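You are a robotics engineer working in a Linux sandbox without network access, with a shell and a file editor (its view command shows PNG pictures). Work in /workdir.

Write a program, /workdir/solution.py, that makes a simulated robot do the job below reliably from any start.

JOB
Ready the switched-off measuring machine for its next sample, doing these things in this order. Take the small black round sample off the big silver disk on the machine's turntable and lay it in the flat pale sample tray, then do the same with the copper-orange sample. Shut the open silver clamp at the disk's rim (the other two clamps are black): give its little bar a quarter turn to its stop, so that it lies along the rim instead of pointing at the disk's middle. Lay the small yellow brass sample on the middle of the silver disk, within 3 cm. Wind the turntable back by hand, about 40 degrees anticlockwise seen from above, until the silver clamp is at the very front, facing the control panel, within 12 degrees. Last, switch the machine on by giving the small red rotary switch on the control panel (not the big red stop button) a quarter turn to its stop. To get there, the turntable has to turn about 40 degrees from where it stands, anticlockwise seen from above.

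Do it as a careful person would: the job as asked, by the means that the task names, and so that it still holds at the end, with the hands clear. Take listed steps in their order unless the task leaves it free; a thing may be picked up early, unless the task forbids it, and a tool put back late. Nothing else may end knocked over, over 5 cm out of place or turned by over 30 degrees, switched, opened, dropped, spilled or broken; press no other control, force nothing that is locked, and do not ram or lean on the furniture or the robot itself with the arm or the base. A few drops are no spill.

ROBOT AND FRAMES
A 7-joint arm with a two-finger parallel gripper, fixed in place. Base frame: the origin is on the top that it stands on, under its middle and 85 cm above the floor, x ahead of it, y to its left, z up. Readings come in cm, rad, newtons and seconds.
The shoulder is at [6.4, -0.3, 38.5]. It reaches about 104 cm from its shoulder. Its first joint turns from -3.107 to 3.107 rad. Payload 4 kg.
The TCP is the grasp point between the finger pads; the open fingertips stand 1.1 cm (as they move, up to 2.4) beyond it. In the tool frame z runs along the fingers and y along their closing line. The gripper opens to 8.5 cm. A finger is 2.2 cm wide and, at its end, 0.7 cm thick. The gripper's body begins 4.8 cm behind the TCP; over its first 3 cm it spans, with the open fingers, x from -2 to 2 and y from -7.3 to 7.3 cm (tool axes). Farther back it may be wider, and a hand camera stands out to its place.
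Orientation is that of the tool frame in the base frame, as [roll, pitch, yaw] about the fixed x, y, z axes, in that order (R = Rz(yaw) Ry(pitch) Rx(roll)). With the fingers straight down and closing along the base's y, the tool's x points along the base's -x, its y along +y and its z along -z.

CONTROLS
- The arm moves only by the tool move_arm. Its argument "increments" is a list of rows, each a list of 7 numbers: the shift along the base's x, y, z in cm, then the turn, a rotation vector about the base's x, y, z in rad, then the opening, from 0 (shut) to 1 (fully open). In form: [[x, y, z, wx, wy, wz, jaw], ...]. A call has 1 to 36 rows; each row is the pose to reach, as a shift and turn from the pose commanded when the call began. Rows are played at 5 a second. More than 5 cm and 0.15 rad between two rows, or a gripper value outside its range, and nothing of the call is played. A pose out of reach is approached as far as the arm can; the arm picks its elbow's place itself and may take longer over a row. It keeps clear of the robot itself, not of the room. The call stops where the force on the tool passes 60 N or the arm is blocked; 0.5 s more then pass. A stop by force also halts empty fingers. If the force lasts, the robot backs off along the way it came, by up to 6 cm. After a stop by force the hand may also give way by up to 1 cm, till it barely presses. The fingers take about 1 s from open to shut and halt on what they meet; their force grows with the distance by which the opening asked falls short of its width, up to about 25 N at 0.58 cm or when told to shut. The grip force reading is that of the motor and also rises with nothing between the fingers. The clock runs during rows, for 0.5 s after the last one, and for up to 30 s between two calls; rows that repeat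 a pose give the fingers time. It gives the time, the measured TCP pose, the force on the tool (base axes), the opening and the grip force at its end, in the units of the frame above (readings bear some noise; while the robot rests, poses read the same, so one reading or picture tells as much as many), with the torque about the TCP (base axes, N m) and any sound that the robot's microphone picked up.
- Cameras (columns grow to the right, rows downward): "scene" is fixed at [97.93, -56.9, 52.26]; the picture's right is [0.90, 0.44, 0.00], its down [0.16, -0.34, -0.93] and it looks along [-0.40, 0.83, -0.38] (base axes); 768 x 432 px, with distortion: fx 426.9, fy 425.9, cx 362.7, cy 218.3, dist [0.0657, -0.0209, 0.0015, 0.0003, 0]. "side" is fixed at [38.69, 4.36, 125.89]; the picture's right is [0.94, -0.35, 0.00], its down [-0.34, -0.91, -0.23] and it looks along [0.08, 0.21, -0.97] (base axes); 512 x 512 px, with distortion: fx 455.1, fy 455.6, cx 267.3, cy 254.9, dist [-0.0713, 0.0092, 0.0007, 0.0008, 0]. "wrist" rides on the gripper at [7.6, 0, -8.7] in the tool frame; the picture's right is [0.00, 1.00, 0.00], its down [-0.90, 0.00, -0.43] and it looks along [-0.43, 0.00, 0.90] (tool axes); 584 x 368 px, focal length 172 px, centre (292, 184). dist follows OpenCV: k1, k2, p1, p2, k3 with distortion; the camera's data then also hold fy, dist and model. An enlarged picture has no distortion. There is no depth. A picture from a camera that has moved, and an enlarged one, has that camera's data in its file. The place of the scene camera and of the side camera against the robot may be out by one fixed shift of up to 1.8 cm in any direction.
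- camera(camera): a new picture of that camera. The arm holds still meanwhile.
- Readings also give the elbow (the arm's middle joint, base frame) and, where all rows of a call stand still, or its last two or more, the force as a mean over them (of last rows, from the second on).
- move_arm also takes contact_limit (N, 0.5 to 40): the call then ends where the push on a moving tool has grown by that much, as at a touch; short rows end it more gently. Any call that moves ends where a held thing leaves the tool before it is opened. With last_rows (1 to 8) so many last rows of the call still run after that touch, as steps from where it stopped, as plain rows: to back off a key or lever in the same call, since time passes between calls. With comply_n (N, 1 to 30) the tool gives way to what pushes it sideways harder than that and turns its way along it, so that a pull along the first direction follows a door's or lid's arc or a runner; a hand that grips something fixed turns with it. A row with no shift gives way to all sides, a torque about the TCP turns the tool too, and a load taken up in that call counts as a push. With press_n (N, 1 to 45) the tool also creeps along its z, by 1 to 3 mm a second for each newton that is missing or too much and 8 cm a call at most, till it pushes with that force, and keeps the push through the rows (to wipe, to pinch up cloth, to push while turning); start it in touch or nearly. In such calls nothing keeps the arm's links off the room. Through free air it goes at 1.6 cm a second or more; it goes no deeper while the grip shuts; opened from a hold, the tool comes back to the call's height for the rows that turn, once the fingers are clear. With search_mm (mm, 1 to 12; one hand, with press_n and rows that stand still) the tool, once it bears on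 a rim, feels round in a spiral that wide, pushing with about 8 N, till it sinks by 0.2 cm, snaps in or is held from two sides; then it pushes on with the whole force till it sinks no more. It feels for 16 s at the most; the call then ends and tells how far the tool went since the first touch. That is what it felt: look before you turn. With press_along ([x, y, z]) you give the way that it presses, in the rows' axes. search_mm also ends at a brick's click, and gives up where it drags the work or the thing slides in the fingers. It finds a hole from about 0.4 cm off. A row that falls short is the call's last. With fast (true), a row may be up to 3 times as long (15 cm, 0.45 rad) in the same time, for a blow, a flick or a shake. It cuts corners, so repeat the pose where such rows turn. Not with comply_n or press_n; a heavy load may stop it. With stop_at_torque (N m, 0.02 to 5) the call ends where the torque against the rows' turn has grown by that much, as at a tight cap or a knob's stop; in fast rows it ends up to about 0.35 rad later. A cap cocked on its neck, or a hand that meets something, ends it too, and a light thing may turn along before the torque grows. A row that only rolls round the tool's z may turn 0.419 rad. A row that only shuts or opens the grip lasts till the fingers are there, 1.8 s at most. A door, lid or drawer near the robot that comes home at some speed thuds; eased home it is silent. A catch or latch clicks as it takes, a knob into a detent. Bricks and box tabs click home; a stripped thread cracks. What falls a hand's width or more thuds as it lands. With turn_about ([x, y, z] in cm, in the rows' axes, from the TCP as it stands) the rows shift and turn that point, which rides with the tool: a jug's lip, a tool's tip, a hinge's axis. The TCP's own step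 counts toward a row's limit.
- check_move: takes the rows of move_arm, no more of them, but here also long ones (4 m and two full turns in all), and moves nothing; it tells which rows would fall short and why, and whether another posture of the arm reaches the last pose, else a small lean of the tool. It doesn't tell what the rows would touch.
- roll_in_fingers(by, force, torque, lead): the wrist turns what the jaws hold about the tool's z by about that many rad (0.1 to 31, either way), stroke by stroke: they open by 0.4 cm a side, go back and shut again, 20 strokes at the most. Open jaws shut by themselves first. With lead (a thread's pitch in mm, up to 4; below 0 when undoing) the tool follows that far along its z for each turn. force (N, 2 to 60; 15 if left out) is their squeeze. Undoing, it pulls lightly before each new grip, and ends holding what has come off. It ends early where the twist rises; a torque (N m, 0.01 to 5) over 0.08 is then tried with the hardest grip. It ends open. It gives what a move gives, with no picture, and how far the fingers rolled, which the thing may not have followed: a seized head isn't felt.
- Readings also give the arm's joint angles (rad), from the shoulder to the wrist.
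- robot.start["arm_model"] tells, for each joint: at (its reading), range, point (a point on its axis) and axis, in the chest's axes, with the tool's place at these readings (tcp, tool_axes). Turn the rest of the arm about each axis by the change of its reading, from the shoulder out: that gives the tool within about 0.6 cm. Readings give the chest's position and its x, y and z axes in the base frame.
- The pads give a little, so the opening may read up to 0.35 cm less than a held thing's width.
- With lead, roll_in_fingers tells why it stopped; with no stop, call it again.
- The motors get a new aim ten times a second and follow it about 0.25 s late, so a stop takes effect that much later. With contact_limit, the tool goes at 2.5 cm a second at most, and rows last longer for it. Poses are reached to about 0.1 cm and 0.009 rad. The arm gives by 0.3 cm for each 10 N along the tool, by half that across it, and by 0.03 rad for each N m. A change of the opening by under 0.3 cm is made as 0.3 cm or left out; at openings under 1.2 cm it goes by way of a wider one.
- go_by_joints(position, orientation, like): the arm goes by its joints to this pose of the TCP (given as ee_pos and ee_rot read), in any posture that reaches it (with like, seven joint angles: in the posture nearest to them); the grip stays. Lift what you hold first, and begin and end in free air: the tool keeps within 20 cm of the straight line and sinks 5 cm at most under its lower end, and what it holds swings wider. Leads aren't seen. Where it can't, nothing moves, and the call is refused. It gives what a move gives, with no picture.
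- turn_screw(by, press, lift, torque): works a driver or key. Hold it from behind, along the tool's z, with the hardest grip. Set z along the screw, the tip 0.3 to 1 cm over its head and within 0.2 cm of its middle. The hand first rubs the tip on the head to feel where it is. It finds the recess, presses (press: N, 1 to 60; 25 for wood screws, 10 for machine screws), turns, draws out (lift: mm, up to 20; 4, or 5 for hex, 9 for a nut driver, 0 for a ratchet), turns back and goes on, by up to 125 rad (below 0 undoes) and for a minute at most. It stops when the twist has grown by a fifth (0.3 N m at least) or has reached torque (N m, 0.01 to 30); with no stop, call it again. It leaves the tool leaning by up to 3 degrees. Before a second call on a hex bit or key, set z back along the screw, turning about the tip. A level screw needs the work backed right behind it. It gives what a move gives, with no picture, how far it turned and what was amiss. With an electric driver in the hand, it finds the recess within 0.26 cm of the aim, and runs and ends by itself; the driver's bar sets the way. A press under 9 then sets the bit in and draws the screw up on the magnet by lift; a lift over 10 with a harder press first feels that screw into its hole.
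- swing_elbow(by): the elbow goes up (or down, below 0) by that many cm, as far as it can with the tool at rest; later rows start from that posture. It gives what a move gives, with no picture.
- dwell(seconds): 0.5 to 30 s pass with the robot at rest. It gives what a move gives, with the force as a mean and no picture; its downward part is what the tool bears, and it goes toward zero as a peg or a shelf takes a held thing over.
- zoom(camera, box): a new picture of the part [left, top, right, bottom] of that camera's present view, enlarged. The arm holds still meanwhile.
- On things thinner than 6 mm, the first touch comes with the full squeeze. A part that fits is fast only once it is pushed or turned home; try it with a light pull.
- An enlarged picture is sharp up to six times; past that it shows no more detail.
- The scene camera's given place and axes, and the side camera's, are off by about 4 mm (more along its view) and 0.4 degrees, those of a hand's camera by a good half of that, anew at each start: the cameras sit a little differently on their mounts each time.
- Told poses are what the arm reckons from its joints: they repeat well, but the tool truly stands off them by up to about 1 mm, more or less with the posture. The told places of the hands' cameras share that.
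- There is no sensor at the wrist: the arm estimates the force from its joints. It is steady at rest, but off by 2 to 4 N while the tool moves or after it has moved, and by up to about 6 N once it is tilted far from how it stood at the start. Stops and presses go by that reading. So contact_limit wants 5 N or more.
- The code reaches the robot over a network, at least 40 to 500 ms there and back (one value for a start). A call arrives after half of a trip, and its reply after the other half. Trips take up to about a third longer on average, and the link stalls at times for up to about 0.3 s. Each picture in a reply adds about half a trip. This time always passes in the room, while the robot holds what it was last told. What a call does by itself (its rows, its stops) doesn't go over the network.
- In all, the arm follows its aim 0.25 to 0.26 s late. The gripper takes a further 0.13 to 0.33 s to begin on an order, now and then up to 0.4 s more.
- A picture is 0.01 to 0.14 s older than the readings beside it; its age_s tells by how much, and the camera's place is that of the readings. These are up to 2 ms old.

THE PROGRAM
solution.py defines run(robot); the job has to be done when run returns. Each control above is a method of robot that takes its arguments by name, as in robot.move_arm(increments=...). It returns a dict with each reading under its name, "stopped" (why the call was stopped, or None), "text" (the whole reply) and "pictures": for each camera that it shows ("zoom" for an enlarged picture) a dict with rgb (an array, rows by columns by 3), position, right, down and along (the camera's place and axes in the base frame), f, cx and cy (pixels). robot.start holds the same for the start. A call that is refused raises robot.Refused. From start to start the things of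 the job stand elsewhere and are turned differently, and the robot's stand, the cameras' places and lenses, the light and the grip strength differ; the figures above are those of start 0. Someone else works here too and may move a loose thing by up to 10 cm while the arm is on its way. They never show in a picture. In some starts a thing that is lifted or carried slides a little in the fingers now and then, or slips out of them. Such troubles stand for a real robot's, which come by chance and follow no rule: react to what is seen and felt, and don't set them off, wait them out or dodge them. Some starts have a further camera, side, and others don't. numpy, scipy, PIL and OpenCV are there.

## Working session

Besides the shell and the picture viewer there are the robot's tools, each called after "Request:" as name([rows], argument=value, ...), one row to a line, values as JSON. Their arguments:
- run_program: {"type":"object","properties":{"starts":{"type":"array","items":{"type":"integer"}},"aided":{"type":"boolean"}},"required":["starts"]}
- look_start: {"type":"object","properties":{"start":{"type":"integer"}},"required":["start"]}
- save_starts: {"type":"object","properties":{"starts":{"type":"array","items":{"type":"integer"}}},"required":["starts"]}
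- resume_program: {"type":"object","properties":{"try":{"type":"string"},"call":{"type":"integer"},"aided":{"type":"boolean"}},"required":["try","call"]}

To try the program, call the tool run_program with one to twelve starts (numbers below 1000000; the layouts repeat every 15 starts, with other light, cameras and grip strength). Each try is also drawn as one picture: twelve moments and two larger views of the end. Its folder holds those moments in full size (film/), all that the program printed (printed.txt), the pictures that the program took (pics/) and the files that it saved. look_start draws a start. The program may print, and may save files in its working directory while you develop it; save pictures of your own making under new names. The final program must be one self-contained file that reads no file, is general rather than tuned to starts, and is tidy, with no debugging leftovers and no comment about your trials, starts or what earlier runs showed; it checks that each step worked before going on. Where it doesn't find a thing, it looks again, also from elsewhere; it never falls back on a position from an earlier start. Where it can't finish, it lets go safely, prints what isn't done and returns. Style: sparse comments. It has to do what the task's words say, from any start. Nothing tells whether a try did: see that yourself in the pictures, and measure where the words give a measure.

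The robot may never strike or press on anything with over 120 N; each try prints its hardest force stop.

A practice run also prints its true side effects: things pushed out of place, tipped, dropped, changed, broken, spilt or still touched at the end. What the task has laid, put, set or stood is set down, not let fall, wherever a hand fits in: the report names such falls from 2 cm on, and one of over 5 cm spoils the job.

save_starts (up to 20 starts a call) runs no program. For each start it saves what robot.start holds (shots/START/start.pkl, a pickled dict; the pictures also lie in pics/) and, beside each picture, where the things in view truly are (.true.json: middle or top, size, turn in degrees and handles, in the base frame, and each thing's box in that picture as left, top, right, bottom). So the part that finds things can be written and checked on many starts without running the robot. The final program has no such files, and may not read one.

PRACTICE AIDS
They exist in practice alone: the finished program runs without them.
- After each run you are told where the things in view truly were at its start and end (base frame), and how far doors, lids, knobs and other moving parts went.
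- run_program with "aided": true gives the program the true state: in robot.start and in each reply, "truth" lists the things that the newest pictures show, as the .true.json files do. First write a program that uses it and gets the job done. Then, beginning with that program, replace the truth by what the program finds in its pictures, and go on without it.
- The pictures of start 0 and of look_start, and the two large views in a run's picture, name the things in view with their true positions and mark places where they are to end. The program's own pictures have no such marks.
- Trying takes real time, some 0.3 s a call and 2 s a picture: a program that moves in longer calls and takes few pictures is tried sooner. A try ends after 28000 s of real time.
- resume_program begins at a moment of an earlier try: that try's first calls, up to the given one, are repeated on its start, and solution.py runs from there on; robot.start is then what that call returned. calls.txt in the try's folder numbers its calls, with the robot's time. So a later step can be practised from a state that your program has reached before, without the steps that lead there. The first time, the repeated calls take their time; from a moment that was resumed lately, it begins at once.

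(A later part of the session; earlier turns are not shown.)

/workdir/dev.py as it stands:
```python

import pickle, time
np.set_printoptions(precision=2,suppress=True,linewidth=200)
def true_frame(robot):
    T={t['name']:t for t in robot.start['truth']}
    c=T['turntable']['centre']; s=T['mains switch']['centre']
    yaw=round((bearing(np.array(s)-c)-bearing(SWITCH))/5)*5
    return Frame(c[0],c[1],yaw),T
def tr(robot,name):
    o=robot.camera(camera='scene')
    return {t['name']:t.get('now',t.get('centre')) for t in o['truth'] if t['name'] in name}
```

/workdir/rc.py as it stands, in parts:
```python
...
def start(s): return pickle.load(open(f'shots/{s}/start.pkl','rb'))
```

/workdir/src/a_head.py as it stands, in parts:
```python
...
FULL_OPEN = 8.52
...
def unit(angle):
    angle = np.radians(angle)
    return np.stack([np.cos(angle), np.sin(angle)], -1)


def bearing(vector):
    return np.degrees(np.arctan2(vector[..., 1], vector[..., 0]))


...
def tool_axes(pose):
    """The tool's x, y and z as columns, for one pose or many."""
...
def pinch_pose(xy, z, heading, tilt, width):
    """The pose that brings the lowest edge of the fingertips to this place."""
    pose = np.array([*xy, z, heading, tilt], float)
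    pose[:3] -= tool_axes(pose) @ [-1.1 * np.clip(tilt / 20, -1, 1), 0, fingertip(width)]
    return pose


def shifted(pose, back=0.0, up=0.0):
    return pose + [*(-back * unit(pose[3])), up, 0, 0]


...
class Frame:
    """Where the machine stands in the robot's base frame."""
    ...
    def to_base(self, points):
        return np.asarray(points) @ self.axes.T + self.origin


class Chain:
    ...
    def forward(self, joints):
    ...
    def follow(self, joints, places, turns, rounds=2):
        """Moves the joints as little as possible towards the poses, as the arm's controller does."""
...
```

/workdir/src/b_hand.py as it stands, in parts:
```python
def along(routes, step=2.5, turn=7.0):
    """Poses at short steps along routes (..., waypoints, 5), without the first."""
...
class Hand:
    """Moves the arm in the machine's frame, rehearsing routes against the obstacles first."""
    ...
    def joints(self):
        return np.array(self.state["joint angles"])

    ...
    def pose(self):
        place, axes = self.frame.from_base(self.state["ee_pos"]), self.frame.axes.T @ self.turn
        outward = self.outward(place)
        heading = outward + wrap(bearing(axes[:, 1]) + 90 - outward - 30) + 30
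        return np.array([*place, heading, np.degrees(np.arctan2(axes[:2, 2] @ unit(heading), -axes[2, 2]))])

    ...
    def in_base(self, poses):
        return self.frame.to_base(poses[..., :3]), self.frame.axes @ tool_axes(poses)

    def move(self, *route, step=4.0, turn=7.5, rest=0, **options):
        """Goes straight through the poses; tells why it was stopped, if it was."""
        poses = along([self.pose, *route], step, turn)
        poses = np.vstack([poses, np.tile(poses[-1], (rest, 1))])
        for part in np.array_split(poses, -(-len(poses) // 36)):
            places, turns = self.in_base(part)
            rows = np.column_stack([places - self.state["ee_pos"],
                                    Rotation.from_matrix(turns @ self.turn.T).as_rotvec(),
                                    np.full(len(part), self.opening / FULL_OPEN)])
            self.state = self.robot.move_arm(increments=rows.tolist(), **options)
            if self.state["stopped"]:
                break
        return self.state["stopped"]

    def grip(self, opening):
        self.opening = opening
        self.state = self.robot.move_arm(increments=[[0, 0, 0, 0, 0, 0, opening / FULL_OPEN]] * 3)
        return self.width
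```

```bash
cd /workdir && cat > body.py <<'E'
def run(robot):
    h=Hand(robot); h.frame=Frame(41.8,60,0); h.opening=0
    def say(tag,r=None): print(tag,r,h.pose,'w',h.width,'F',h.state['wrist_force'],'T',h.state['wrist_torque'],h.state['clock'],[l for l in h.state['text'].split('\n') if 'sound' in l or 'heard' in l])
    a=-132.5
    L=lambda b: np.array([*(np.array([*(18.95*unit(b)),13.3+1.1*np.sin(np.radians(8))])-tool_axes([0,0,0,b+180,8])[:,2]*2.4),b+180,8])
    say('start')
    b=a
    for k in range(1,14):
        b+=0.5 if k<6 else 1
        pl,tn=h.in_base(L(b)[None]); 
        if k==1: cp,ct=np.array(h.state['ee_pos']),h.turn
        rows=np.column_stack([pl-cp,Rotation.from_matrix(tn@ct.T).as_rotvec(),[0]]); cp,ct=pl[0],tn[0]
        h.state=robot.move_arm(increments=rows.tolist()*3)
        say('wind %.1f'%b,h.state['stopped']); print(L(b),tr(robot,['front disk clamp','turntable','second belt pulley']))
        if h.state['stopped']: break
E
cat src/a_head.py src/b_hand.py dev.py body.py > solution.py
```

```text
(no output)
```

Request:
resume_program(try="006_start0", call=53, aided=true)

```text
start 0: the program ran to its end; ended at 101 s after 26 calls; force stops 0; side effects: turntable is still touched; picture: runs/007_start0/film.png
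truly, at the start (base frame, cm): graphite sample middle [41.8, 60.0, 15.5], turned 0.0 degrees; sample tray middle [77.8, 8.1, 0.5], turned 94.0 degrees; copper sample middle [37.3, 48.7, 15.3], turned 80.0 degrees; front disk clamp middle [30.9, 48.1, 15.2], turned to 90.0 degrees (shut 0.0, open 90.0); brass sample middle [93.5, 0.8, 0.6], turned -24.0 degrees; middle of the circular disk top [41.8, 60.0, 14.8], turned -40.0 degrees; turntable middle [41.8, 60.0, 11.2], turned to -40.0 degrees (shut 0.0, open 360.0); mains switch middle [19.5, 25.7, 4.0], turned to 0.0 degrees (shut 0.0, open 90.0); black trigger lead middle [25.5, 63.0, 59.9]; arm head middle [22.0, 65.3, 44.2], slid to 0.0 (shut 0.0, open 7.2); grey probe lead middle [24.9, 64.1, 63.9]; black sensor lead middle [50.0, 58.0, 38.5]; grey shutter lead middle [24.8, 65.4, 63.2]; black filter lead middle [50.6, 59.2, 39.1]; second belt pulley middle [19.4, 49.8, 11.3], turned to 358.1 degrees (shut 0.0, open 360.0); blue air hose middle [-1.4, 49.7, 19.7]
truly, at the end (base frame, cm): graphite sample middle [41.8, 60.0, 15.5], turned 1.0 degrees; sample tray middle [77.8, 8.1, 0.5], turned 94.0 degrees; copper sample middle [37.5, 48.6, 15.3], turned 80.0 degrees; front disk clamp middle [31.1, 47.9, 15.2], turned to 0.0 degrees (shut 0.0, open 90.0); brass sample middle [93.5, 0.8, 0.6], turned -24.0 degrees; middle of the circular disk top [41.8, 60.0, 14.8], turned -39.0 degrees; turntable middle [41.8, 60.0, 11.2], turned to -39.2 degrees (shut 0.0, open 360.0); mains switch middle [19.5, 25.7, 4.0], turned to 0.0 degrees (shut 0.0, open 90.0); second belt pulley middle [19.4, 49.8, 11.3], turned to 351.1 degrees (shut 0.0, open 360.0); stage middle [38.6, 57.1, 7.3], slid to -0.03 (shut 0.0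, open 6.0); circular disk middle [41.8, 60.0, 14.6], turned -39.0 degrees; first belt pulley middle [13.5, 59.8, 11.3], turned to -325.4 degrees (shut 0.0, open 360.0); third belt pulley middle [19.4, 67.8, 11.3], turned to -351.1 degrees (shut 0.0, open 360.0); speed dial middle [28.8, 18.7, 4.0], turned to 60.0 degrees (shut 0.0, open 120.0); jog up key middle [38.6, 19.3, 3.5], slid to -0.0 (shut 0.0, open 0.2); left disk clamp middle [36.3, 75.2, 15.2], turned to 0.0 degrees (shut 0.0, open 90.0)
truly, parts that move: front disk clamp turns from 0 (shut) to 90 (open) degrees: 90 at the start, -0 to 90 on the way, 0 at the end; turntable turns from 0 (shut) to 360 (open) degrees: -40 at the start, -40 to -39.2 on the way, -39.2 at the end; mains switch turns from 0 (shut) to 90 (open) degrees: 0 at the start, 0 to 0 on the way, 0 at the end; arm head slides from 0 (shut) to 72 (open) mm: 0 at the start, 0 to 0 on the way, 0 at the end; second belt pulley turns from 0 (shut) to 360 (open) degrees: 358.1 at the start, 351.1 to 358.4 on the way, 351.1 at the end; jog up key slides from 0 (shut) to 2 (open) mm: -0 at the start, -0 to -0 on the way, -0 at the end; jog right key slides from 0 (shut) to 2 (open) mm: -0 at the start, -0 to -0 on the way, -0 at the end; jog left key slides from 0 (shut) to 2 (open) mm: -0 at the start, -0 to -0 on the way, -0 at the end
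.0, 'second belt pulley': 358.3}
wind -131.0 None [-13.01 -14.23  15.8   48.27   8.19] w 2.31 F [-4.0, 5.6, -0.1] T [0.15, 0.34, -0.25] 88.2 []
[-12.65 -14.55  15.83  49.     8.  ] {'front disk clamp': 0.0, 'turntable': -40.0, 'second belt pulley': 358.2}
wind -130.5 None [-12.99 -14.23  15.8   49.03   8.19] w 2.31 F [-6.8, 8.0, 0.2] T [0.11, -0.17, -0.43] 89.5 []
[-12.52 -14.66  15.83  49.5    8.  ] {'front disk clamp': 0.0, 'turntable': -40.0, 'second belt pulley': 358.0}
wind -130.0 None [-12.97 -14.24  15.81  49.74   8.08] w 2.36 F [-7.5, 8.5, 0.0] T [0.15, 0.39, -0.29] 90.8 []
[-12.4  -14.77  15.83  50.     8.  ] {'front disk clamp': 0.0, 'turntable': -40.0, 'second belt pulley': 357.8}
wind -129.0 None [-12.95 -14.25  15.81  50.69   8.31] w 2.36 F [-9.5, 11.9, 0.4] T [0.24, 0.28, -0.44] 92.1 []
[-12.14 -14.99  15.83  51.     8.  ] {'front disk clamp': -0.0, 'turntable': -39.9, 'second belt pulley': 357.6}
wind -128.0 None [-12.88 -14.26  15.81  52.07   8.43] w 2.4 F [-12.3, 15.3, -0.3] T [0.4, 0.19, -0.39] 93.4 []
[-11.87 -15.2   15.83  52.     8.  ] {'front disk clamp': -0.0, 'turntable': -39.9, 'second belt pulley': 357.2}
wind -127.0 None [-12.83 -14.27  15.81  53.09   8.6 ] w 2.45 F [-16.2, 18.5, -0.1] T [0.45, 0.16, -0.29] 94.8 []
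[-11.61 -15.4   15.83  53.     8.  ] {'front disk clamp': 0.0, 'turntable': -39.9, 'second belt pulley': 356.8}
wind -126.0 None [-12.8  -14.26  15.81  54.3    8.48] w 2.48 F [-17.4, 20.9, -0.9] T [0.46, 0.37, -0.18] 96.0 []
[-11.33 -15.6   15.83  54.     8.  ] {'front disk clamp': -0.0, 'turntable': -39.8, 'second belt pulley': 356.4}
wind -125.0 None [-12.75 -14.28  15.8   55.68   8.72] w 2.48 F [-20.2, 24.0, -3.3] T [0.58, 0.13, -0.41] 97.3 []
[-11.06 -15.8   15.83  55.     8.  ] {'front disk clamp': 0.0, 'turntable': -39.8, 'second belt pulley': 355.9}
wind -124.0 None [-12.72 -14.3   15.79  56.6    8.83] w 2.52 F [-23.8, 26.5, -4.1] T [0.61, 0.04, -0.16] 98.6 []
[-10.78 -15.99  15.83  56.     8.  ] {'front disk clamp': 0.0, 'turntable': -39.7, 'second belt pulley': 355.4}
wind -123.0 None [-12.64 -14.3   15.77  57.84   8.78] w 2.57 F [-26.8, 28.8, -3.7] T [0.55, 0.16, -0.28] 99.9 []
[-10.5  -16.17  15.83  57.     8.  ] {'front disk clamp': 0.0, 'turntable': -39.6, 'second belt pulley': 354.7}
wind -122.0 None [-12.52 -14.38  15.78  59.15   8.9 ] w 2.6 F [-27.8, 29.6, -4.0] T [0.67, 0.22, -0.04] 101.2 []
[-10.22 -16.35  15.83  58.     8.  ] {'front disk clamp': 0.0, 'turntable': -39.2, 'second belt pulley': 351.1}
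```

```bash
cd /workdir && sed -i 's/for k in range(1,14):/for k in range(1,24):/; s/b+=0.5 if k<6 else 1/b+=2/' body.py && cat src/a_head.py src/b_hand.py dev.py body.py > solution.py
```

```text
(no output)
```

Request:
resume_program(try="006_start0", call=53, aided=true)

```text
start 0: the program ran to its end; ended at 114 s after 46 calls; force stops 0; side effects: turntable is still touched; picture: runs/008_start0/film.png
truly, at the start (base frame, cm): graphite sample middle [41.8, 60.0, 15.5], turned 0.0 degrees; sample tray middle [77.8, 8.1, 0.5], turned 94.0 degrees; copper sample middle [37.3, 48.7, 15.3], turned 80.0 degrees; front disk clamp middle [30.9, 48.1, 15.2], turned to 90.0 degrees (shut 0.0, open 90.0); brass sample middle [93.5, 0.8, 0.6], turned -24.0 degrees; middle of the circular disk top [41.8, 60.0, 14.8], turned -40.0 degrees; turntable middle [41.8, 60.0, 11.2], turned to -40.0 degrees (shut 0.0, open 360.0); mains switch middle [19.5, 25.7, 4.0], turned to 0.0 degrees (shut 0.0, open 90.0); black trigger lead middle [25.5, 63.0, 59.9]; arm head middle [22.0, 65.3, 44.2], slid to 0.0 (shut 0.0, open 7.2); grey probe lead middle [24.9, 64.1, 63.9]; black sensor lead middle [50.0, 58.0, 38.5]; grey shutter lead middle [24.8, 65.4, 63.2]; black filter lead middle [50.6, 59.2, 39.1]; second belt pulley middle [19.4, 49.8, 11.3], turned to 358.1 degrees (shut 0.0, open 360.0); blue air hose middle [-1.4, 49.7, 19.7]
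truly, at the end (base frame, cm): graphite sample middle [41.9, 60.0, 15.5], turned 34.0 degrees; sample tray middle [77.8, 8.1, 0.5], turned 94.0 degrees; copper sample middle [44.5, 48.1, 15.3], turned 113.0 degrees; front disk clamp middle [39.5, 44.0, 15.2], turned to 0.0 degrees (shut 0.0, open 90.0); brass sample middle [93.5, 0.8, 0.6], turned -24.0 degrees; middle of the circular disk top [41.9, 60.0, 14.8], turned -6.0 degrees; turntable middle [41.9, 60.0, 11.2], turned to -6.3 degrees (shut 0.0, open 360.0); mains switch middle [19.5, 25.7, 4.0], turned to 0.0 degrees (shut 0.0, open 90.0); stage middle [38.8, 57.1, 7.3], slid to -0.14 (shut 0.0, open 6.0); circular disk middle [41.9, 60.0, 14.6], turned -6.0 degrees; second belt pulley middle [19.5, 49.8, 11.3], turned to 56.2 degrees (shut 0.0, open 360.0); jog up key middle [38.6, 19.3, 3.5], slid to -0.0 (shut 0.0, open 0.2); jog right key middle [42.2, 17.2, 3.5], slid to -0.0 (shut 0.0, open 0.2); jog left key middle [35.0, 17.2, 3.5], slid to -0.0 (shut 0.0, open 0.2); speed dial middle [28.8, 18.7, 4.0], turned to 60.0 degrees (shut 0.0, open 120.0); sensor drum middle [56.0, 59.7, 29.1], turned to 0.0 degrees (shut 0.0, open 10.0)
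truly, parts that move: front disk clamp turns from 0 (shut) to 90 (open) degrees: 90 at the start, 0 to 90 on the way, 0 at the end; turntable turns from 0 (shut) to 360 (open) degrees: -40 at the start, -40 to -6.3 on the way, -6.3 at the end; mains switch turns from 0 (shut) to 90 (open) degrees: 0 at the start, 0 to 0 on the way, 0 at the end; arm head slides from 0 (shut) to 72 (open) mm: 0 at the start, 0 to 0 on the way, 0 at the end; second belt pulley turns from 0 (shut) to 360 (open) degrees: 358.1 at the start, 56.2 to 358.4 on the way, 56.2 at the end; stage slides from 0 (shut) to 60 (open) mm: 0 at the start, -1.4 to 0 on the way, -1.4 at the end; first belt pulley turns from 0 (shut) to 360 (open) degrees: -332.1 at the start, -332.1 to -141.7 on the way, -141.7 at the end; third belt pulley turns from 0 (shut) to 360 (open) degrees: -358.4 at the start, -358.4 to -204.9 on the way, -204.9 at the end
'turntable': -26.7, 'second belt pulley': 238.9}
wind -106.5 None [ -8.39 -17.06  15.72  75.02   8.33] w 2.64 F [-34.4, 19.0, -1.0] T [0.31, 0.7, 0.0] 101.4 []
[ -5.48 -18.49  15.83  73.5    8.  ] {'front disk clamp': 0.0, 'turntable': -24.6, 'second belt pulley': 219.9}
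wind -104.5 None [ -7.86 -17.28  15.76  76.89   8.27] w 2.64 F [-38.2, 16.9, 0.4] T [0.34, 0.59, 0.01] 102.7 []
[ -4.83 -18.67  15.83  75.5    8.  ] {'front disk clamp': 0.0, 'turntable': -22.9, 'second belt pulley': 204.9}
wind -102.5 None [ -7.27 -17.54  15.73  78.66   8.1 ] w 2.64 F [-37.4, 16.0, 3.1] T [-0.07, 0.79, -0.03] 104.0 []
[ -4.17 -18.83  15.83  77.5    8.  ] {'front disk clamp': 0.0, 'turntable': -21.0, 'second belt pulley': 188.3}
wind -100.5 None [ -6.64 -17.79  15.73  80.94   8.33] w 2.64 F [-36.8, 14.5, 2.2] T [0.0, 1.0, -0.1] 105.3 []
[ -3.51 -18.96  15.83  79.5    8.  ] {'front disk clamp': 0.0, 'turntable': -19.0, 'second belt pulley': 169.9}
wind -98.5 None [ -6.04 -18.    15.74  82.85   7.93] w 2.64 F [-39.8, 8.9, 4.9] T [0.3, 0.65, -0.08] 106.6 []
[ -2.85 -19.07  15.83  81.5    8.  ] {'front disk clamp': 0.0, 'turntable': -17.1, 'second belt pulley': 152.9}
wind -96.5 None [ -5.48 -18.16  15.74  84.95   7.99] w 2.64 F [-40.5, 8.7, 5.0] T [0.11, 0.7, -0.08] 107.9 []
[ -2.18 -19.16  15.83  83.5    8.  ] {'front disk clamp': 0.0, 'turntable': -15.4, 'second belt pulley': 137.7}
wind -94.5 None [ -4.87 -18.35  15.72  86.77   7.82] w 2.64 F [-41.6, 8.9, 5.6] T [-0.23, 0.79, 0.02] 109.2 []
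[ -1.51 -19.22  15.83  85.5    8.  ] {'front disk clamp': 0.0, 'turntable': -13.6, 'second belt pulley': 121.5}
wind -92.5 None [ -4.17 -18.52  15.73  88.8    7.65] w 2.64 F [-41.9, 6.4, 4.2] T [-0.4, 0.75, -0.04] 110.5 []
[ -0.84 -19.27  15.83  87.5    8.  ] {'front disk clamp': 0.0, 'turntable': -11.3, 'second belt pulley': 101.0}
wind -90.5 None [ -3.61 -18.61  15.71  90.83   7.71] w 2.69 F [-42.1, 5.3, 6.1] T [-0.26, 0.67, -0.01] 111.8 []
[ -0.17 -19.28  15.83  89.5    8.  ] {'front disk clamp': 0.0, 'turntable': -9.7, 'second belt pulley': 87.1}
wind -88.5 None [ -3.04 -18.7   15.68  92.87   7.72] w 2.69 F [-41.0, 4.6, 5.8] T [-0.17, 0.71, -0.09] 113.0 []
[  0.5  -19.28  15.83  91.5    8.  ] {'front disk clamp': 0.0, 'turntable': -8.0, 'second belt pulley': 71.5}
wind -86.5 None [ -2.44 -18.79  15.69  94.62   7.66] w 2.69 F [-40.1, 3.3, 7.2] T [-0.07, 0.94, -0.04] 114.3 []
[  1.18 -19.25  15.83  93.5    8.  ] {'front disk clamp': 0.0, 'turntable': -6.3, 'second belt pulley': 56.2}
```

```bash
cd /workdir && cat runs/008_start0/printed.txt
```

```text
start None [-13.03 -14.18  15.8   47.37   7.91] w 2.28 F [0.1, -1.1, 0.2] T [-0.22, -0.06, -0.07] 84.5 []
wind -130.5 None [-13.   -14.21  15.79  49.     8.31] w 2.31 F [-4.5, 7.2, -0.3] T [0.17, 0.14, -0.36] 85.6 []
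[-12.52 -14.66  15.83  49.5    8.  ] {'front disk clamp': 0.0, 'turntable': -40.0, 'second belt pulley': 358.3}
wind -128.5 None [-12.94 -14.23  15.8   51.21   8.43] w 2.4 F [-11.2, 14.0, -0.7] T [0.28, -0.01, -0.22] 86.9 []
[-12.   -15.09  15.83  51.5    8.  ] {'front disk clamp': 0.0, 'turntable': -40.0, 'second belt pulley': 358.1}
wind -126.5 None [-12.86 -14.24  15.77  53.81   8.6 ] w 2.45 F [-16.9, 20.0, -0.3] T [0.36, 0.26, -0.32] 88.2 []
[-11.47 -15.5   15.83  53.5    8.  ] {'front disk clamp': -0.0, 'turntable': -39.9, 'second belt pulley': 357.7}
wind -124.5 None [-12.78 -14.25  15.76  56.22   9.01] w 2.52 F [-22.8, 24.6, -1.3] T [0.5, 0.05, -0.36] 89.5 []
[-10.92 -15.89  15.83  55.5    8.  ] {'front disk clamp': 0.0, 'turntable': -39.9, 'second belt pulley': 357.2}
wind -122.5 None [-12.66 -14.27  15.76  58.56   9.01] w 2.6 F [-28.9, 29.5, -1.8] T [0.56, 0.36, 0.0] 91.1 []
[-10.36 -16.26  15.83  57.5    8.  ] {'front disk clamp': 0.0, 'turntable': -39.8, 'second belt pulley': 356.3}
wind -120.5 None [-12.17 -14.69  15.75  60.65   9.01] w 2.6 F [-28.5, 29.3, -1.3] T [0.45, 0.44, -0.08] 92.4 []
[ -9.79 -16.62  15.83  59.5    8.  ] {'front disk clamp': 0.0, 'turntable': -37.8, 'second belt pulley': 338.8}
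wind -118.5 None [-11.67 -15.08  15.76  62.64   8.78] w 2.6 F [-29.6, 27.9, -1.1] T [0.4, 0.53, -0.3] 93.7 []
[ -9.2  -16.95  15.83  61.5    8.  ] {'front disk clamp': 0.0, 'turntable': -35.9, 'second belt pulley': 321.8}
wind -116.5 None [-11.25 -15.38  15.76  64.62   8.72] w 2.6 F [-31.7, 27.2, -1.7] T [0.31, 0.43, -0.13] 95.0 []
[ -8.6  -17.26  15.83  63.5    8.  ] {'front disk clamp': 0.0, 'turntable': -34.3, 'second belt pulley': 307.2}
wind -114.5 None [-10.64 -15.8   15.74  66.66   8.84] w 2.6 F [-32.3, 24.9, -1.5] T [0.56, 0.37, -0.05] 96.3 []
[ -8.   -17.55  15.83  65.5    8.  ] {'front disk clamp': 0.0, 'turntable': -32.2, 'second belt pulley': 288.7}
wind -112.5 None [-10.11 -16.13  15.75  68.59   8.73] w 2.6 F [-32.9, 23.7, -1.6] T [0.58, 0.44, -0.17] 97.6 []
[ -7.38 -17.82  15.83  67.5    8.  ] {'front disk clamp': 0.0, 'turntable': -30.4, 'second belt pulley': 271.8}
wind -110.5 None [ -9.57 -16.44  15.74  70.86   8.61] w 2.6 F [-32.9, 21.2, -1.5] T [0.52, 0.7, -0.11] 98.8 []
[ -6.75 -18.06  15.83  69.5    8.  ] {'front disk clamp': 0.0, 'turntable': -28.5, 'second belt pulley': 254.9}
wind -108.5 None [ -9.01 -16.74  15.74  72.99   8.5 ] w 2.64 F [-36.6, 19.5, -0.9] T [0.6, 0.38, 0.03] 100.1 []
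[ -6.12 -18.29  15.83  71.5    8.  ] {'front disk clamp': 0.0, 'turntable': -26.7, 'second belt pulley': 238.9}
wind -106.5 None [ -8.39 -17.06  15.72  75.02   8.33] w 2.64 F [-34.4, 19.0, -1.0] T [0.31, 0.7, 0.0] 101.4 []
[ -5.48 -18.49  15.83  73.5    8.  ] {'front disk clamp': 0.0, 'turntable': -24.6, 'second belt pulley': 219.9}
wind -104.5 None [ -7.86 -17.28  15.76  76.89   8.27] w 2.64 F [-38.2, 16.9, 0.4] T [0.34, 0.59, 0.01] 102.7 []
[ -4.83 -18.67  15.83  75.5    8.  ] {'front disk clamp': 0.0, 'turntable': -22.9, 'second belt pulley': 204.9}
wind -102.5 None [ -7.27 -17.54  15.73  78.66   8.1 ] w 2.64 F [-37.4, 16.0, 3.1] T [-0.07, 0.79, -0.03] 104.0 []
[ -4.17 -18.83  15.83  77.5    8.  ] {'front disk clamp': 0.0, 'turntable': -21.0, 'second belt pulley': 188.3}
wind -100.5 None [ -6.64 -17.79  15.73  80.94   8.33] w 2.64 F [-36.8, 14.5, 2.2] T [0.0, 1.0, -0.1] 105.3 []
[ -3.51 -18.96  15.83  79.5    8.  ] {'front disk clamp': 0.0, 'turntable': -19.0, 'second belt pulley': 169.9}
wind -98.5 None [ -6.04 -18.    15.74  82.85   7.93] w 2.64 F [-39.8, 8.9, 4.9] T [0.3, 0.65, -0.08] 106.6 []
[ -2.85 -19.07  15.83  81.5    8.  ] {'front disk clamp': 0.0, 'turntable': -17.1, 'second belt pulley': 152.9}
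wind -96.5 None [ -5.48 -18.16  15.74  84.95   7.99] w 2.64 F [-40.5, 8.7, 5.0] T [0.11, 0.7, -0.08] 107.9 []
[ -2.18 -19.16  15.83  83.5    8.  ] {'front disk clamp': 0.0, 'turntable': -15.4, 'second belt pulley': 137.7}
wind -94.5 None [ -4.87 -18.35  15.72  86.77   7.82] w 2.64 F [-41.6, 8.9, 5.6] T [-0.23, 0.79, 0.02] 109.2 []
[ -1.51 -19.22  15.83  85.5    8.  ] {'front disk clamp': 0.0, 'turntable': -13.6, 'second belt pulley': 121.5}
wind -92.5 None [ -4.17 -18.52  15.73  88.8    7.65] w 2.64 F [-41.9, 6.4, 4.2] T [-0.4, 0.75, -0.04] 110.5 []
[ -0.84 -19.27  15.83  87.5    8.  ] {'front disk clamp': 0.0, 'turntable': -11.3, 'second belt pulley': 101.0}
wind -90.5 None [ -3.61 -18.61  15.71  90.83   7.71] w 2.69 F [-42.1, 5.3, 6.1] T [-0.26, 0.67, -0.01] 111.8 []
[ -0.17 -19.28  15.83  89.5    8.  ] {'front disk clamp': 0.0, 'turntable': -9.7, 'second belt pulley': 87.1}
wind -88.5 None [ -3.04 -18.7   15.68  92.87   7.72] w 2.69 F [-41.0, 4.6, 5.8] T [-0.17, 0.71, -0.09] 113.0 []
[  0.5  -19.28  15.83  91.5    8.  ] {'front disk clamp': 0.0, 'turntable': -8.0, 'second belt pulley': 71.5}
wind -86.5 None [ -2.44 -18.79  15.69  94.62   7.66] w 2.69 F [-40.1, 3.3, 7.2] T [-0.07, 0.94, -0.04] 114.3 []
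[  1.18 -19.25  15.83  93.5    8.  ] {'front disk clamp': 0.0, 'turntable': -6.3, 'second belt pulley': 56.2}
```

```bash
cd /workdir && python3 - <<'E'
s=open('src/b_hand.py').read()
old=s[s.index("    def move("):s.index("    def grip(")]
new='''    def move(self, *route, step=4.0, turn=7.5, rest=0, aim=None, **options):
        """Goes straight through the poses; tells why it was stopped, if it was.

        A loaded arm lags behind the pose it was last given, which then has to be passed as aim.
        """
        poses = along([self.pose if aim is None else aim, *route], step, turn)
        poses = np.vstack([poses, np.tile(poses[-1], (rest, 1))])
        for part in np.array_split(poses, -(-len(poses) // 36)):
            here, facing = (self.state["ee_pos"], self.turn) if aim is None else self.in_base(aim)
            places, turns = self.in_base(part)
            rows = np.column_stack([places - here, Rotation.from_matrix(turns @ facing.T).as_rotvec(),
                                    np.full(len(part), self.opening / FULL_OPEN)])
            self.state = self.robot.move_arm(increments=rows.tolist(), **options)
            if self.state["stopped"]:
                break
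        return self.state["stopped"]

'''
open('src/b_hand.py','w').write(s.replace(old,new))
E
cat > body.py <<'E'
def run(robot):
    h=Hand(robot); h.frame=Frame(41.8,60,0); h.opening=2.2
    def say(tag,r=None): print(tag,r,h.pose,'w',h.width,'F',h.state['wrist_force'],'T',h.state['wrist_torque'],h.state['clock'],[l for l in h.state['text'].split('\n') if 'sound' in l or 'heard' in l])
    a=-132.5
    R=18.6; B=2.25
    def P(b,lead=0): return np.array([*(R*unit(b)+(lead-B)*unit(b+90)),13.45+2.4,b+90,0])
    h.grip(0)
    h.move(shifted(P(a,-1),0,4)); say('above')
    r=h.move(P(a,-1),step=.3,contact_limit=8); say('down',r)
    aim=P(a,-1)
    for k in range(20):
        got=max(a,bearing(h.pose[:2])+np.degrees(np.arctan(B/R)))
        if got>-90.5: break
        lead=(aim[:2]-P(got)[:2])@unit(got+90)
        nxt=P(min(got+6,-89),lead)
        r=h.move(nxt,aim=aim,step=.7); aim=nxt
        say('wind got %.1f lead %.1f r %.2f'%(got,lead,np.linalg.norm(h.pose[:2])),r); print(tr(robot,['front disk clamp','turntable','stage']))
        if r: break
    nxt=P(got,-1); h.move(nxt,aim=aim,step=1); say('rel')
    h.move(shifted(h.pose,0,5)); print(tr(robot,['front disk clamp','turntable','stage']))
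E
cat src/a_head.py src/b_hand.py dev.py body.py > solution.py
```

```text
(no output)
```

Request:
resume_program(try="006_start0", call=48, aided=true)

```text
start 0: the program ran to its end; ended at 88 s after 12 calls; force stops 0; side effects: none; picture: runs/009_start0/film.png
truly, at the start (base frame, cm): graphite sample middle [41.8, 60.0, 15.5], turned 0.0 degrees; sample tray middle [77.8, 8.1, 0.5], turned 94.0 degrees; copper sample middle [37.3, 48.7, 15.3], turned 80.0 degrees; front disk clamp middle [30.9, 48.1, 15.2], turned to 90.0 degrees (shut 0.0, open 90.0); brass sample middle [93.5, 0.8, 0.6], turned -24.0 degrees; middle of the circular disk top [41.8, 60.0, 14.8], turned -40.0 degrees; turntable middle [41.8, 60.0, 11.2], turned to -40.0 degrees (shut 0.0, open 360.0); mains switch middle [19.5, 25.7, 4.0], turned to 0.0 degrees (shut 0.0, open 90.0); black trigger lead middle [25.5, 63.0, 59.9]; arm head middle [22.0, 65.3, 44.2], slid to 0.0 (shut 0.0, open 7.2); grey probe lead middle [24.9, 64.1, 63.9]; black sensor lead middle [50.0, 58.0, 38.5]; grey shutter lead middle [24.8, 65.4, 63.2]; black filter lead middle [50.6, 59.2, 39.1]; second belt pulley middle [19.4, 49.8, 11.3], turned to 358.1 degrees (shut 0.0, open 360.0); blue air hose middle [-1.4, 49.7, 19.7]
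truly, at the end (base frame, cm): graphite sample middle [41.8, 60.0, 15.5], turned 0.0 degrees; sample tray middle [77.8, 8.1, 0.5], turned 94.0 degrees; copper sample middle [37.3, 48.7, 15.3], turned 80.0 degrees; front disk clamp middle [30.9, 48.0, 15.2], turned to 0.0 degrees (shut 0.0, open 90.0); brass sample middle [93.5, 0.8, 0.6], turned -24.0 degrees; middle of the circular disk top [41.8, 60.0, 14.8], turned -40.0 degrees; turntable middle [41.8, 60.0, 11.2], turned to -39.9 degrees (shut 0.0, open 360.0); mains switch middle [19.5, 25.7, 4.0], turned to 0.0 degrees (shut 0.0, open 90.0); second belt pulley middle [19.4, 49.8, 11.3], turned to 357.3 degrees (shut 0.0, open 360.0); first belt pulley middle [13.5, 59.8, 11.3], turned to -331.1 degrees (shut 0.0, open 360.0); third belt pulley middle [19.4, 67.8, 11.3], turned to -357.3 degrees (shut 0.0, open 360.0); stage middle [38.6, 57.1, 7.3], slid to -0.01 (shut 0.0, open 6.0); circular disk middle [41.8, 60.0, 14.6], turned -40.0 degrees; blue air hose middle [-1.4, 49.7, 19.7]; red air hose middle [-2.3, 51.9, 20.0]; white probe cable middle [-2.4, 56.5, 17.6]
truly, parts that move: front disk clamp turns from 0 (shut) to 90 (open) degrees: 90 at the start, -0 to 90 on the way, 0 at the end; turntable turns from 0 (shut) to 360 (open) degrees: -40 at the start, -40 to -39.9 on the way, -39.9 at the end; mains switch turns from 0 (shut) to 90 (open) degrees: 0 at the start, 0 to 0 on the way, 0 at the end; arm head slides from 0 (shut) to 72 (open) mm: 0 at the start, 0 to 0 on the way, 0 at the end; second belt pulley turns from 0 (shut) to 360 (open) degrees: 358.1 at the start, 357.3 to 358.4 on the way, 357.3 at the end; jog up key slides from 0 (shut) to 2 (open) mm: -0 at the start, -0 to -0 on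 the way, -0 at the end; jog right key slides from 0 (shut) to 2 (open) mm: -0 at the start, -0 to -0 on the way, -0 at the end; jog left key slides from 0 (shut) to 2 (open) mm: -0 at the start, -0 to -0 on the way, -0 at the end
above None [-14.98 -11.52  19.86 -42.69  -0.17] w 0.0 F [-1.1, 0.5, -0.3] T [-0.11, -0.18, 0.05] 77.0 []
down None [-14.97 -11.5   15.75 -42.69   0.06] w 0.0 F [-2.4, -0.3, -0.3] T [0.23, -0.38, 0.09] 80.3 []
wind got -132.5 lead -1.0 r 18.88 None [-14.34 -12.28  15.83 -35.86  -0.69] w 0.0 F [-9.9, 11.7, -2.1] T [0.2, -0.1, -0.01] 81.5 []
{'front disk clamp': 0.0, 'turntable': -40.0, 'stage': 0.0}
wind got -132.5 lead 1.0 r 18.89 None [-14.3  -12.35  15.86 -35.13  -2.58] w 0.0 F [-25.6, 25.6, -4.2] T [0.62, 0.35, -0.04] 82.8 []
{'front disk clamp': 0.0, 'turntable': -40.0, 'stage': -0.0}
wind got -132.3 lead 2.8 r 18.83 stopped in row 3: the arm was blocked (hand on something outside); the commanded pose is now the measured one [-14.15 -12.42  15.96 -37.23  -5.9 ] w 0.0 F [-2.6, 1.7, 0.3] T [-0.13, -0.25, 0.12] 84.6 []
{'front disk clamp': 0.0, 'turntable': -39.9, 'stage': -0.01}
rel None [-18.58  -8.62  15.88 -43.01  -5.39] w 0.0 F [-0.6, 0.6, -0.9] T [0.05, -0.05, 0.1] 86.5 []
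{'front disk clamp': 0.0, 'turntable': -39.9, 'stage': -0.01}
```

```bash
cd /workdir && cat runs/009_start0/printed.txt
```

```text
above None [-14.98 -11.52  19.86 -42.69  -0.17] w 0.0 F [-1.1, 0.5, -0.3] T [-0.11, -0.18, 0.05] 77.0 []
down None [-14.97 -11.5   15.75 -42.69   0.06] w 0.0 F [-2.4, -0.3, -0.3] T [0.23, -0.38, 0.09] 80.3 []
wind got -132.5 lead -1.0 r 18.88 None [-14.34 -12.28  15.83 -35.86  -0.69] w 0.0 F [-9.9, 11.7, -2.1] T [0.2, -0.1, -0.01] 81.5 []
{'front disk clamp': 0.0, 'turntable': -40.0, 'stage': 0.0}
wind got -132.5 lead 1.0 r 18.89 None [-14.3  -12.35  15.86 -35.13  -2.58] w 0.0 F [-25.6, 25.6, -4.2] T [0.62, 0.35, -0.04] 82.8 []
{'front disk clamp': 0.0, 'turntable': -40.0, 'stage': -0.0}
wind got -132.3 lead 2.8 r 18.83 stopped in row 3: the arm was blocked (hand on something outside); the commanded pose is now the measured one [-14.15 -12.42  15.96 -37.23  -5.9 ] w 0.0 F [-2.6, 1.7, 0.3] T [-0.13, -0.25, 0.12] 84.6 []
{'front disk clamp': 0.0, 'turntable': -39.9, 'stage': -0.01}
rel None [-18.58  -8.62  15.88 -43.01  -5.39] w 0.0 F [-0.6, 0.6, -0.9] T [0.05, -0.05, 0.1] 86.5 []
{'front disk clamp': 0.0, 'turntable': -39.9, 'stage': -0.01}
```

```bash
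cd /workdir && cat > body.py <<'E'
def taus(h):
    tcp,tool,pts,ax=h.chain.forward(h.joints[None]); F=np.array(h.state['wrist_force']); T=np.array(h.state['wrist_torque'])
    return (np.cross(ax[0],tcp[0]-pts[0])/100)@F+ax[0]@T
def run(robot):
    h=Hand(robot); h.frame=Frame(41.8,60,0); h.opening=2.2
    def say(tag,r=None): print(tag,r,h.pose,'F',h.state['wrist_force'],'tau',taus(h),'q',h.state['joint angles'])
    a=-132.5
    R=18.6; B=2.25
    def P(b,lead=0): return np.array([*(R*unit(b)+(lead-B)*unit(b+90)),13.45+2.4,b+90,0])
    h.grip(0)
    h.move(shifted(P(a,-1),0,4)); say('above')
    r=h.move(P(a,-1),step=.3,contact_limit=8); say('down',r)
    aim=P(a,-1)
    for lead in [0,1,2,2.5,2.8,3.1,3.4,3.7,4.0,4.3,4.6,4.9,5.2,5.5]:
        nxt=P(a,lead)
        r=h.move(nxt,aim=aim,step=.7,rest=2); aim=nxt
        say('lead %.1f'%lead,r); print(tr(robot,['turntable']))
        if r: break
E
cat src/a_head.py src/b_hand.py dev.py body.py > solution.py
```

```text
(no output)
```

Request:
resume_program(try="006_start0", call=48, aided=true)

```text
start 0: the program ran to its end; ended at 93 s after 21 calls; force stops 0; side effects: turntable is still touched; picture: runs/010_start0/film.png
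truly, at the start (base frame, cm): graphite sample middle [41.8, 60.0, 15.5], turned 0.0 degrees; sample tray middle [77.8, 8.1, 0.5], turned 94.0 degrees; copper sample middle [37.3, 48.7, 15.3], turned 80.0 degrees; front disk clamp middle [30.9, 48.1, 15.2], turned to 90.0 degrees (shut 0.0, open 90.0); brass sample middle [93.5, 0.8, 0.6], turned -24.0 degrees; middle of the circular disk top [41.8, 60.0, 14.8], turned -40.0 degrees; turntable middle [41.8, 60.0, 11.2], turned to -40.0 degrees (shut 0.0, open 360.0); mains switch middle [19.5, 25.7, 4.0], turned to 0.0 degrees (shut 0.0, open 90.0); black trigger lead middle [25.5, 63.0, 59.9]; arm head middle [22.0, 65.3, 44.2], slid to 0.0 (shut 0.0, open 7.2); grey probe lead middle [24.9, 64.1, 63.9]; black sensor lead middle [50.0, 58.0, 38.5]; grey shutter lead middle [24.8, 65.4, 63.2]; black filter lead middle [50.6, 59.2, 39.1]; second belt pulley middle [19.4, 49.8, 11.3], turned to 358.1 degrees (shut 0.0, open 360.0); blue air hose middle [-1.4, 49.7, 19.7]
truly, at the end (base frame, cm): graphite sample middle [41.8, 60.0, 15.5], turned 0.0 degrees; sample tray middle [77.8, 8.1, 0.5], turned 94.0 degrees; copper sample middle [37.4, 48.7, 15.3], turned 80.0 degrees; front disk clamp middle [31.0, 48.0, 15.2], turned to 0.0 degrees (shut 0.0, open 90.0); brass sample middle [93.5, 0.8, 0.6], turned -24.0 degrees; middle of the circular disk top [41.8, 60.0, 14.8], turned -40.0 degrees; turntable middle [41.8, 60.0, 11.2], turned to -39.6 degrees (shut 0.0, open 360.0); mains switch middle [19.5, 25.7, 4.0], turned to 0.0 degrees (shut 0.0, open 90.0); second belt pulley middle [19.4, 49.8, 11.3], turned to 354.7 degrees (shut 0.0, open 360.0); stage middle [38.6, 57.1, 7.3], slid to -0.03 (shut 0.0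, open 6.0); circular disk middle [41.8, 60.0, 14.6], turned -40.0 degrees; first belt pulley middle [13.5, 59.8, 11.3], turned to -328.7 degrees (shut 0.0, open 360.0); third belt pulley middle [19.4, 67.8, 11.3], turned to -354.7 degrees (shut 0.0, open 360.0); left disk clamp middle [36.5, 75.3, 15.2], turned to 0.0 degrees (shut 0.0, open 90.0); blue air hose middle [-1.4, 49.7, 19.7]; red air hose middle [-2.3, 51.9, 20.0]
truly, parts that move: front disk clamp turns from 0 (shut) to 90 (open) degrees: 90 at the start, -0 to 90 on the way, 0 at the end; turntable turns from 0 (shut) to 360 (open) degrees: -40 at the start, -40 to -39.6 on the way, -39.6 at the end; mains switch turns from 0 (shut) to 90 (open) degrees: 0 at the start, 0 to 0 on the way, 0 at the end; arm head slides from 0 (shut) to 72 (open) mm: 0 at the start, 0 to 0 on the way, 0 at the end; second belt pulley turns from 0 (shut) to 360 (open) degrees: 358.1 at the start, 354.7 to 358.4 on the way, 354.7 at the end; stage slides from 0 (shut) to 60 (open) mm: 0 at the start, -0.3 to 0 on the way, -0.3 at the end; first belt pulley turns from 0 (shut) to 360 (open) degrees: -332.1 at the start, -332.1 to -328.7 on the way, -328.7 at the end; third belt pulley turns from 0 (shut) to 360 (open) degrees: -358.4 at the start, -358.4 to -354.7 on the way, -354.7 at the end
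above None [-14.98 -11.52  19.86 -42.69  -0.17] F [-1.1, 0.5, -0.3] tau [ 0.69  0.16 -0.53 -0.04 -0.09  0.09  0.05] q [1.567, 0.803, 0.707, 1.531, -0.583, 1.021, -1.449]
down None [-14.97 -11.5   15.75 -42.69   0.06] F [-2.4, -0.3, -0.3] tau [ 1.19 -0.01 -0.94  0.14 -0.22  0.2   0.09] q [1.541, 0.869, 0.665, 1.543, -0.618, 0.956, -1.426]
lead 0.0 None [-14.22 -12.16  15.82 -42.69   0.  ] F [-3.5, -0.1, 0.6] tau [ 1.69 -0.25 -1.4   0.28 -0.36  0.65  0.03] q [1.525, 0.862, 0.663, 1.555, -0.616, 0.949, -1.405]
{'turntable': -40.0}
lead 1.0 None [-14.19 -12.19  15.84 -42.28  -0.92] F [-11.3, 8.0, 0.7] tau [ 7.16 -2.29 -6.51 -2.49 -3.43  1.08  0.02] q [1.511, 0.855, 0.653, 1.564, -0.625, 0.941, -1.384]
{'turntable': -40.0}
lead 2.0 None [-14.17 -12.24  15.86 -41.59  -1.6 ] F [-18.0, 18.5, 0.4] tau [ 12.59  -4.5  -11.54  -6.29  -6.68   0.96  -0.01] q [1.501, 0.848, 0.641, 1.574, -0.63, 0.929, -1.36]
{'turntable': -40.0}
lead 2.5 None [-14.14 -12.27  15.87 -41.43  -2.06] F [-22.5, 23.6, 0.2] tau [ 15.76  -5.65 -14.52  -7.94  -8.57   1.37  -0.08] q [1.503, 0.848, 0.653, 1.58, -0.653, 0.932, -1.333]
{'turntable': -39.9}
lead 2.8 None [-14.12 -12.29  15.88 -41.31  -2.29] F [-24.5, 25.6, 0.2] tau [ 17.14  -6.13 -15.81  -8.56  -9.29   1.52  -0.09] q [1.499, 0.846, 0.651, 1.583, -0.654, 0.93, -1.328]
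{'turntable': -39.9}
lead 3.1 None [-14.1  -12.3   15.86 -41.6   -2.81] F [-24.5, 26.1, 0.1] tau [ 17.31  -6.07 -16.    -8.64  -9.27   1.66  -0.01] q [1.494, 0.845, 0.649, 1.587, -0.665, 0.929, -1.319]
{'turntable': -39.8}
lead 3.4 None [-14.07 -12.32  15.87 -41.83  -3.21] F [-25.6, 25.8, -0.1] tau [ 17.81  -5.84 -16.54  -8.24  -9.31   2.06   0.01] q [1.491, 0.843, 0.648, 1.588, -0.672, 0.929, -1.314]
{'turntable': -39.7}
lead 3.7 None [-14.05 -12.34  15.88 -42.    -3.61] F [-26.4, 25.8, -0.3] tau [ 18.2   -5.64 -17.01  -7.91  -9.35   2.45   0.01] q [1.484, 0.841, 0.646, 1.593, -0.681, 0.927, -1.307]
{'turntable': -39.7}
lead 4.0 stopped in row 3: the arm was blocked (hand on something outside); the commanded pose is now the measured one [-14.01 -12.34  15.87 -42.13  -3.9 ] F [-1.8, 1.9, -1.3] tau [ 1.36  0.3  -1.31 -0.36 -0.48  0.09  0.09] q [1.471, 0.836, 0.628, 1.593, -0.672, 0.92, -1.312]
{'turntable': -39.6}
```

```bash
cd /workdir && cat > t11.py <<'E'
exec(open('src/a_head.py').read()+open('src/b_hand.py').read())
import pickle
np.set_printoptions(precision=2,suppress=True,linewidth=200)
class R: pass
for s,fr in ((0,Frame(41.8,60,0)),(13,Frame(60,-36.8,-90))):
  r=R(); r.start=pickle.load(open(f'shots/{s}/start.pkl','rb'))
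  h=Hand(r); h.frame=fr
  for tilt in (0,10,20,30,40,50):
    def P(b): return pinch_pose(19.3*unit(b)+3.1*unit(b+90),13.3,b+180,tilt,8.5)
    route=[h.pose,[0,-28,28,60,20],P(-132.5)]
    q=h.joints[None]
    for p in along(route):
        q,_,e=h.chain.follow(q,*h.in_base(p[None]))
    out=[]
    for b in np.arange(-132.5,-88,2.5):
        q,_,e=h.chain.follow(q,*h.in_base(P(b)[None]),rounds=4)
        tcp,tool,pts,ax=h.chain.forward(q)
        c=fr.to_base([*(18.7*unit(b)),14]); F=fr.axes@[*(-42*unit(b+90)),0]
        tau=(np.cross(ax[0],c-pts[0])/100)@F
        lead=(tau**2/42/np.array([1000]*4+[320]*3)).sum()*100
        out.append([*tau,lead,*q[0]])
    out=np.array(out)
    print(s,tilt,'start',out[0,:8],'max',np.abs(out[:,:8]).max(0),'q',out[0,8:])
E
python3 t11.py
```

```text
0 0 start [ 20.88  -4.95 -20.82  -6.65  -9.13   2.19   0.25   2.89] max [21.49  5.99 22.24 13.72  9.13 10.74  0.25  3.16] q [ 1.33  0.8   0.46  1.65 -0.46  0.8   0.17]
0 10 start [ 20.88  -5.28 -21.22  -7.41  -6.24   3.15   0.07   2.67] max [21.49  7.07 22.86 15.9   6.24 11.75  0.07  3.33] q [ 1.37  0.74  0.45  1.83 -0.54  0.51  0.24]
0 20 start [ 20.88  -5.09 -21.65  -7.96  -2.49   5.06  -0.12   2.6 ] max [21.49  8.67 23.25 18.74  2.49 12.35  0.12  3.57] q [ 1.35  0.68  0.35  2.   -0.7   0.19  0.39]
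0 30 start [ 20.88  -2.16 -22.49  -6.64   3.14   7.73  -0.1    2.88] max [21.49 10.03 23.08 22.24  3.14 11.71  0.1   3.59] q [ 1.04  0.68 -0.13  2.16 -0.88 -0.3   0.62]
0 40 start [ 20.88   0.83 -21.51  -3.49   8.24   7.7   -0.08   3.12] max [21.49 10.28 21.61 24.67  8.24 11.55  0.08  3.63] q [ 0.75  0.85 -0.61  2.29 -0.77 -0.86  0.61]
0 50 start [ 20.88   1.52 -18.78  -0.64  10.97   7.36  -0.07   3.18] max [21.49 10.27 18.82 26.22 10.97 10.6   0.07  3.59] q [ 0.68  1.08 -0.78  2.4  -0.62 -1.34  0.58]
13 0 start [19.31 -7.44 -4.28 -4.03 -6.95 11.4   0.36  2.43] max [19.59  7.44 10.42  4.03  6.95 13.17  0.36  2.43] q [ 0.07  1.72  2.06  1.81 -1.55  2.04 -3.05]
13 10 start [19.31 -8.12 -5.31 -5.1  -6.46 12.03  0.09  2.56] max [19.59  8.12 13.36  5.1   6.46 13.22  0.14  2.57] q [ 0.17  1.62  1.95  2.01 -1.6   1.82 -3.05]
13 20 start [19.31 -8.65 -7.4  -6.47 -4.89 12.82 -0.17  2.7 ] max [19.59  8.65 18.61  8.7   6.25 13.28  0.17  3.03] q [ 0.26  1.47  1.77  2.2  -1.71  1.54 -3.05]
13 30 start [ 19.31  -8.86 -11.44  -8.27  -0.89  13.63  -0.12   2.94] max [19.59 10.29 21.9  24.08  4.23 13.63  0.12  3.15] q [ 0.3   1.22  1.47  2.38 -1.96  1.17 -3.05]
13 40 start [ 19.31  -7.57 -17.39  -9.16   6.41  10.65   0.01   3.09] max [19.59 10.27 21.46 25.47  9.26 10.65  0.09  3.09] q [ 0.08  0.89  0.85  2.51 -2.66  0.85 -3.05]
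13 50 start [ 19.31  -3.97 -18.68  -7.03  11.47   3.86  -0.49   2.96] max [19.59 10.29 20.08 24.97 12.02  5.05  1.3   3.2 ] q [-0.35  0.97  0.13  2.53 -3.05  1.31 -3.05]
```

```bash
cd /workdir && cat > body.py <<'E'
def taus(h):
    tcp,tool,pts,ax=h.chain.forward(h.joints[None]); F=np.array(h.state['wrist_force']); T=np.array(h.state['wrist_torque'])
    return (np.cross(ax[0],tcp[0]-pts[0])/100)@F+ax[0]@T
def run(robot):
    h=Hand(robot); h.frame=Frame(41.8,60,0); h.opening=2.2
    def say(tag,r=None): print(tag,r,h.pose,'w',h.width,'F',h.state['wrist_force'],'tau',taus(h),'q',h.state['joint angles'])
    a=-132.5
    R=19.3; B=3.1
    def P(b,lead=0): return pinch_pose(R*unit(b)+(lead+B)*unit(b+90),13.4,b+180,20,8.5)
    h.grip(8.52)
    h.move(shifted(P(a,-1),0,4)); say('above')
    r=h.move(P(a,-1),step=.3,contact_limit=8); say('down',r)
    aim=P(a,-1)
    for k in range(40):
        got=max(a,bearing(h.pose[:2])-bearing(P(0)[:2]))
        if got>-90.5: break
        lead=(aim[:2]-P(got)[:2])@unit(got+90)
        nxt=P(min(got+(2 if k<8 else 4),-89),lead)
        r=h.move(nxt,aim=aim,step=.3); aim=nxt
        say('wind got %.1f lead %.1f r %.2f'%(got,lead,np.linalg.norm(h.pose[:2])),r); print(tr(robot,['turntable']))
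        if r: break
    nxt=P(got,-1); h.move(nxt,aim=None if r else aim,step=1); say('rel')
    h.move(shifted(h.pose,0,5)); print(tr(robot,['front disk clamp','turntable','stage']))
E
cat src/a_head.py src/b_hand.py dev.py body.py > solution.py
```

```text
(no output)
```

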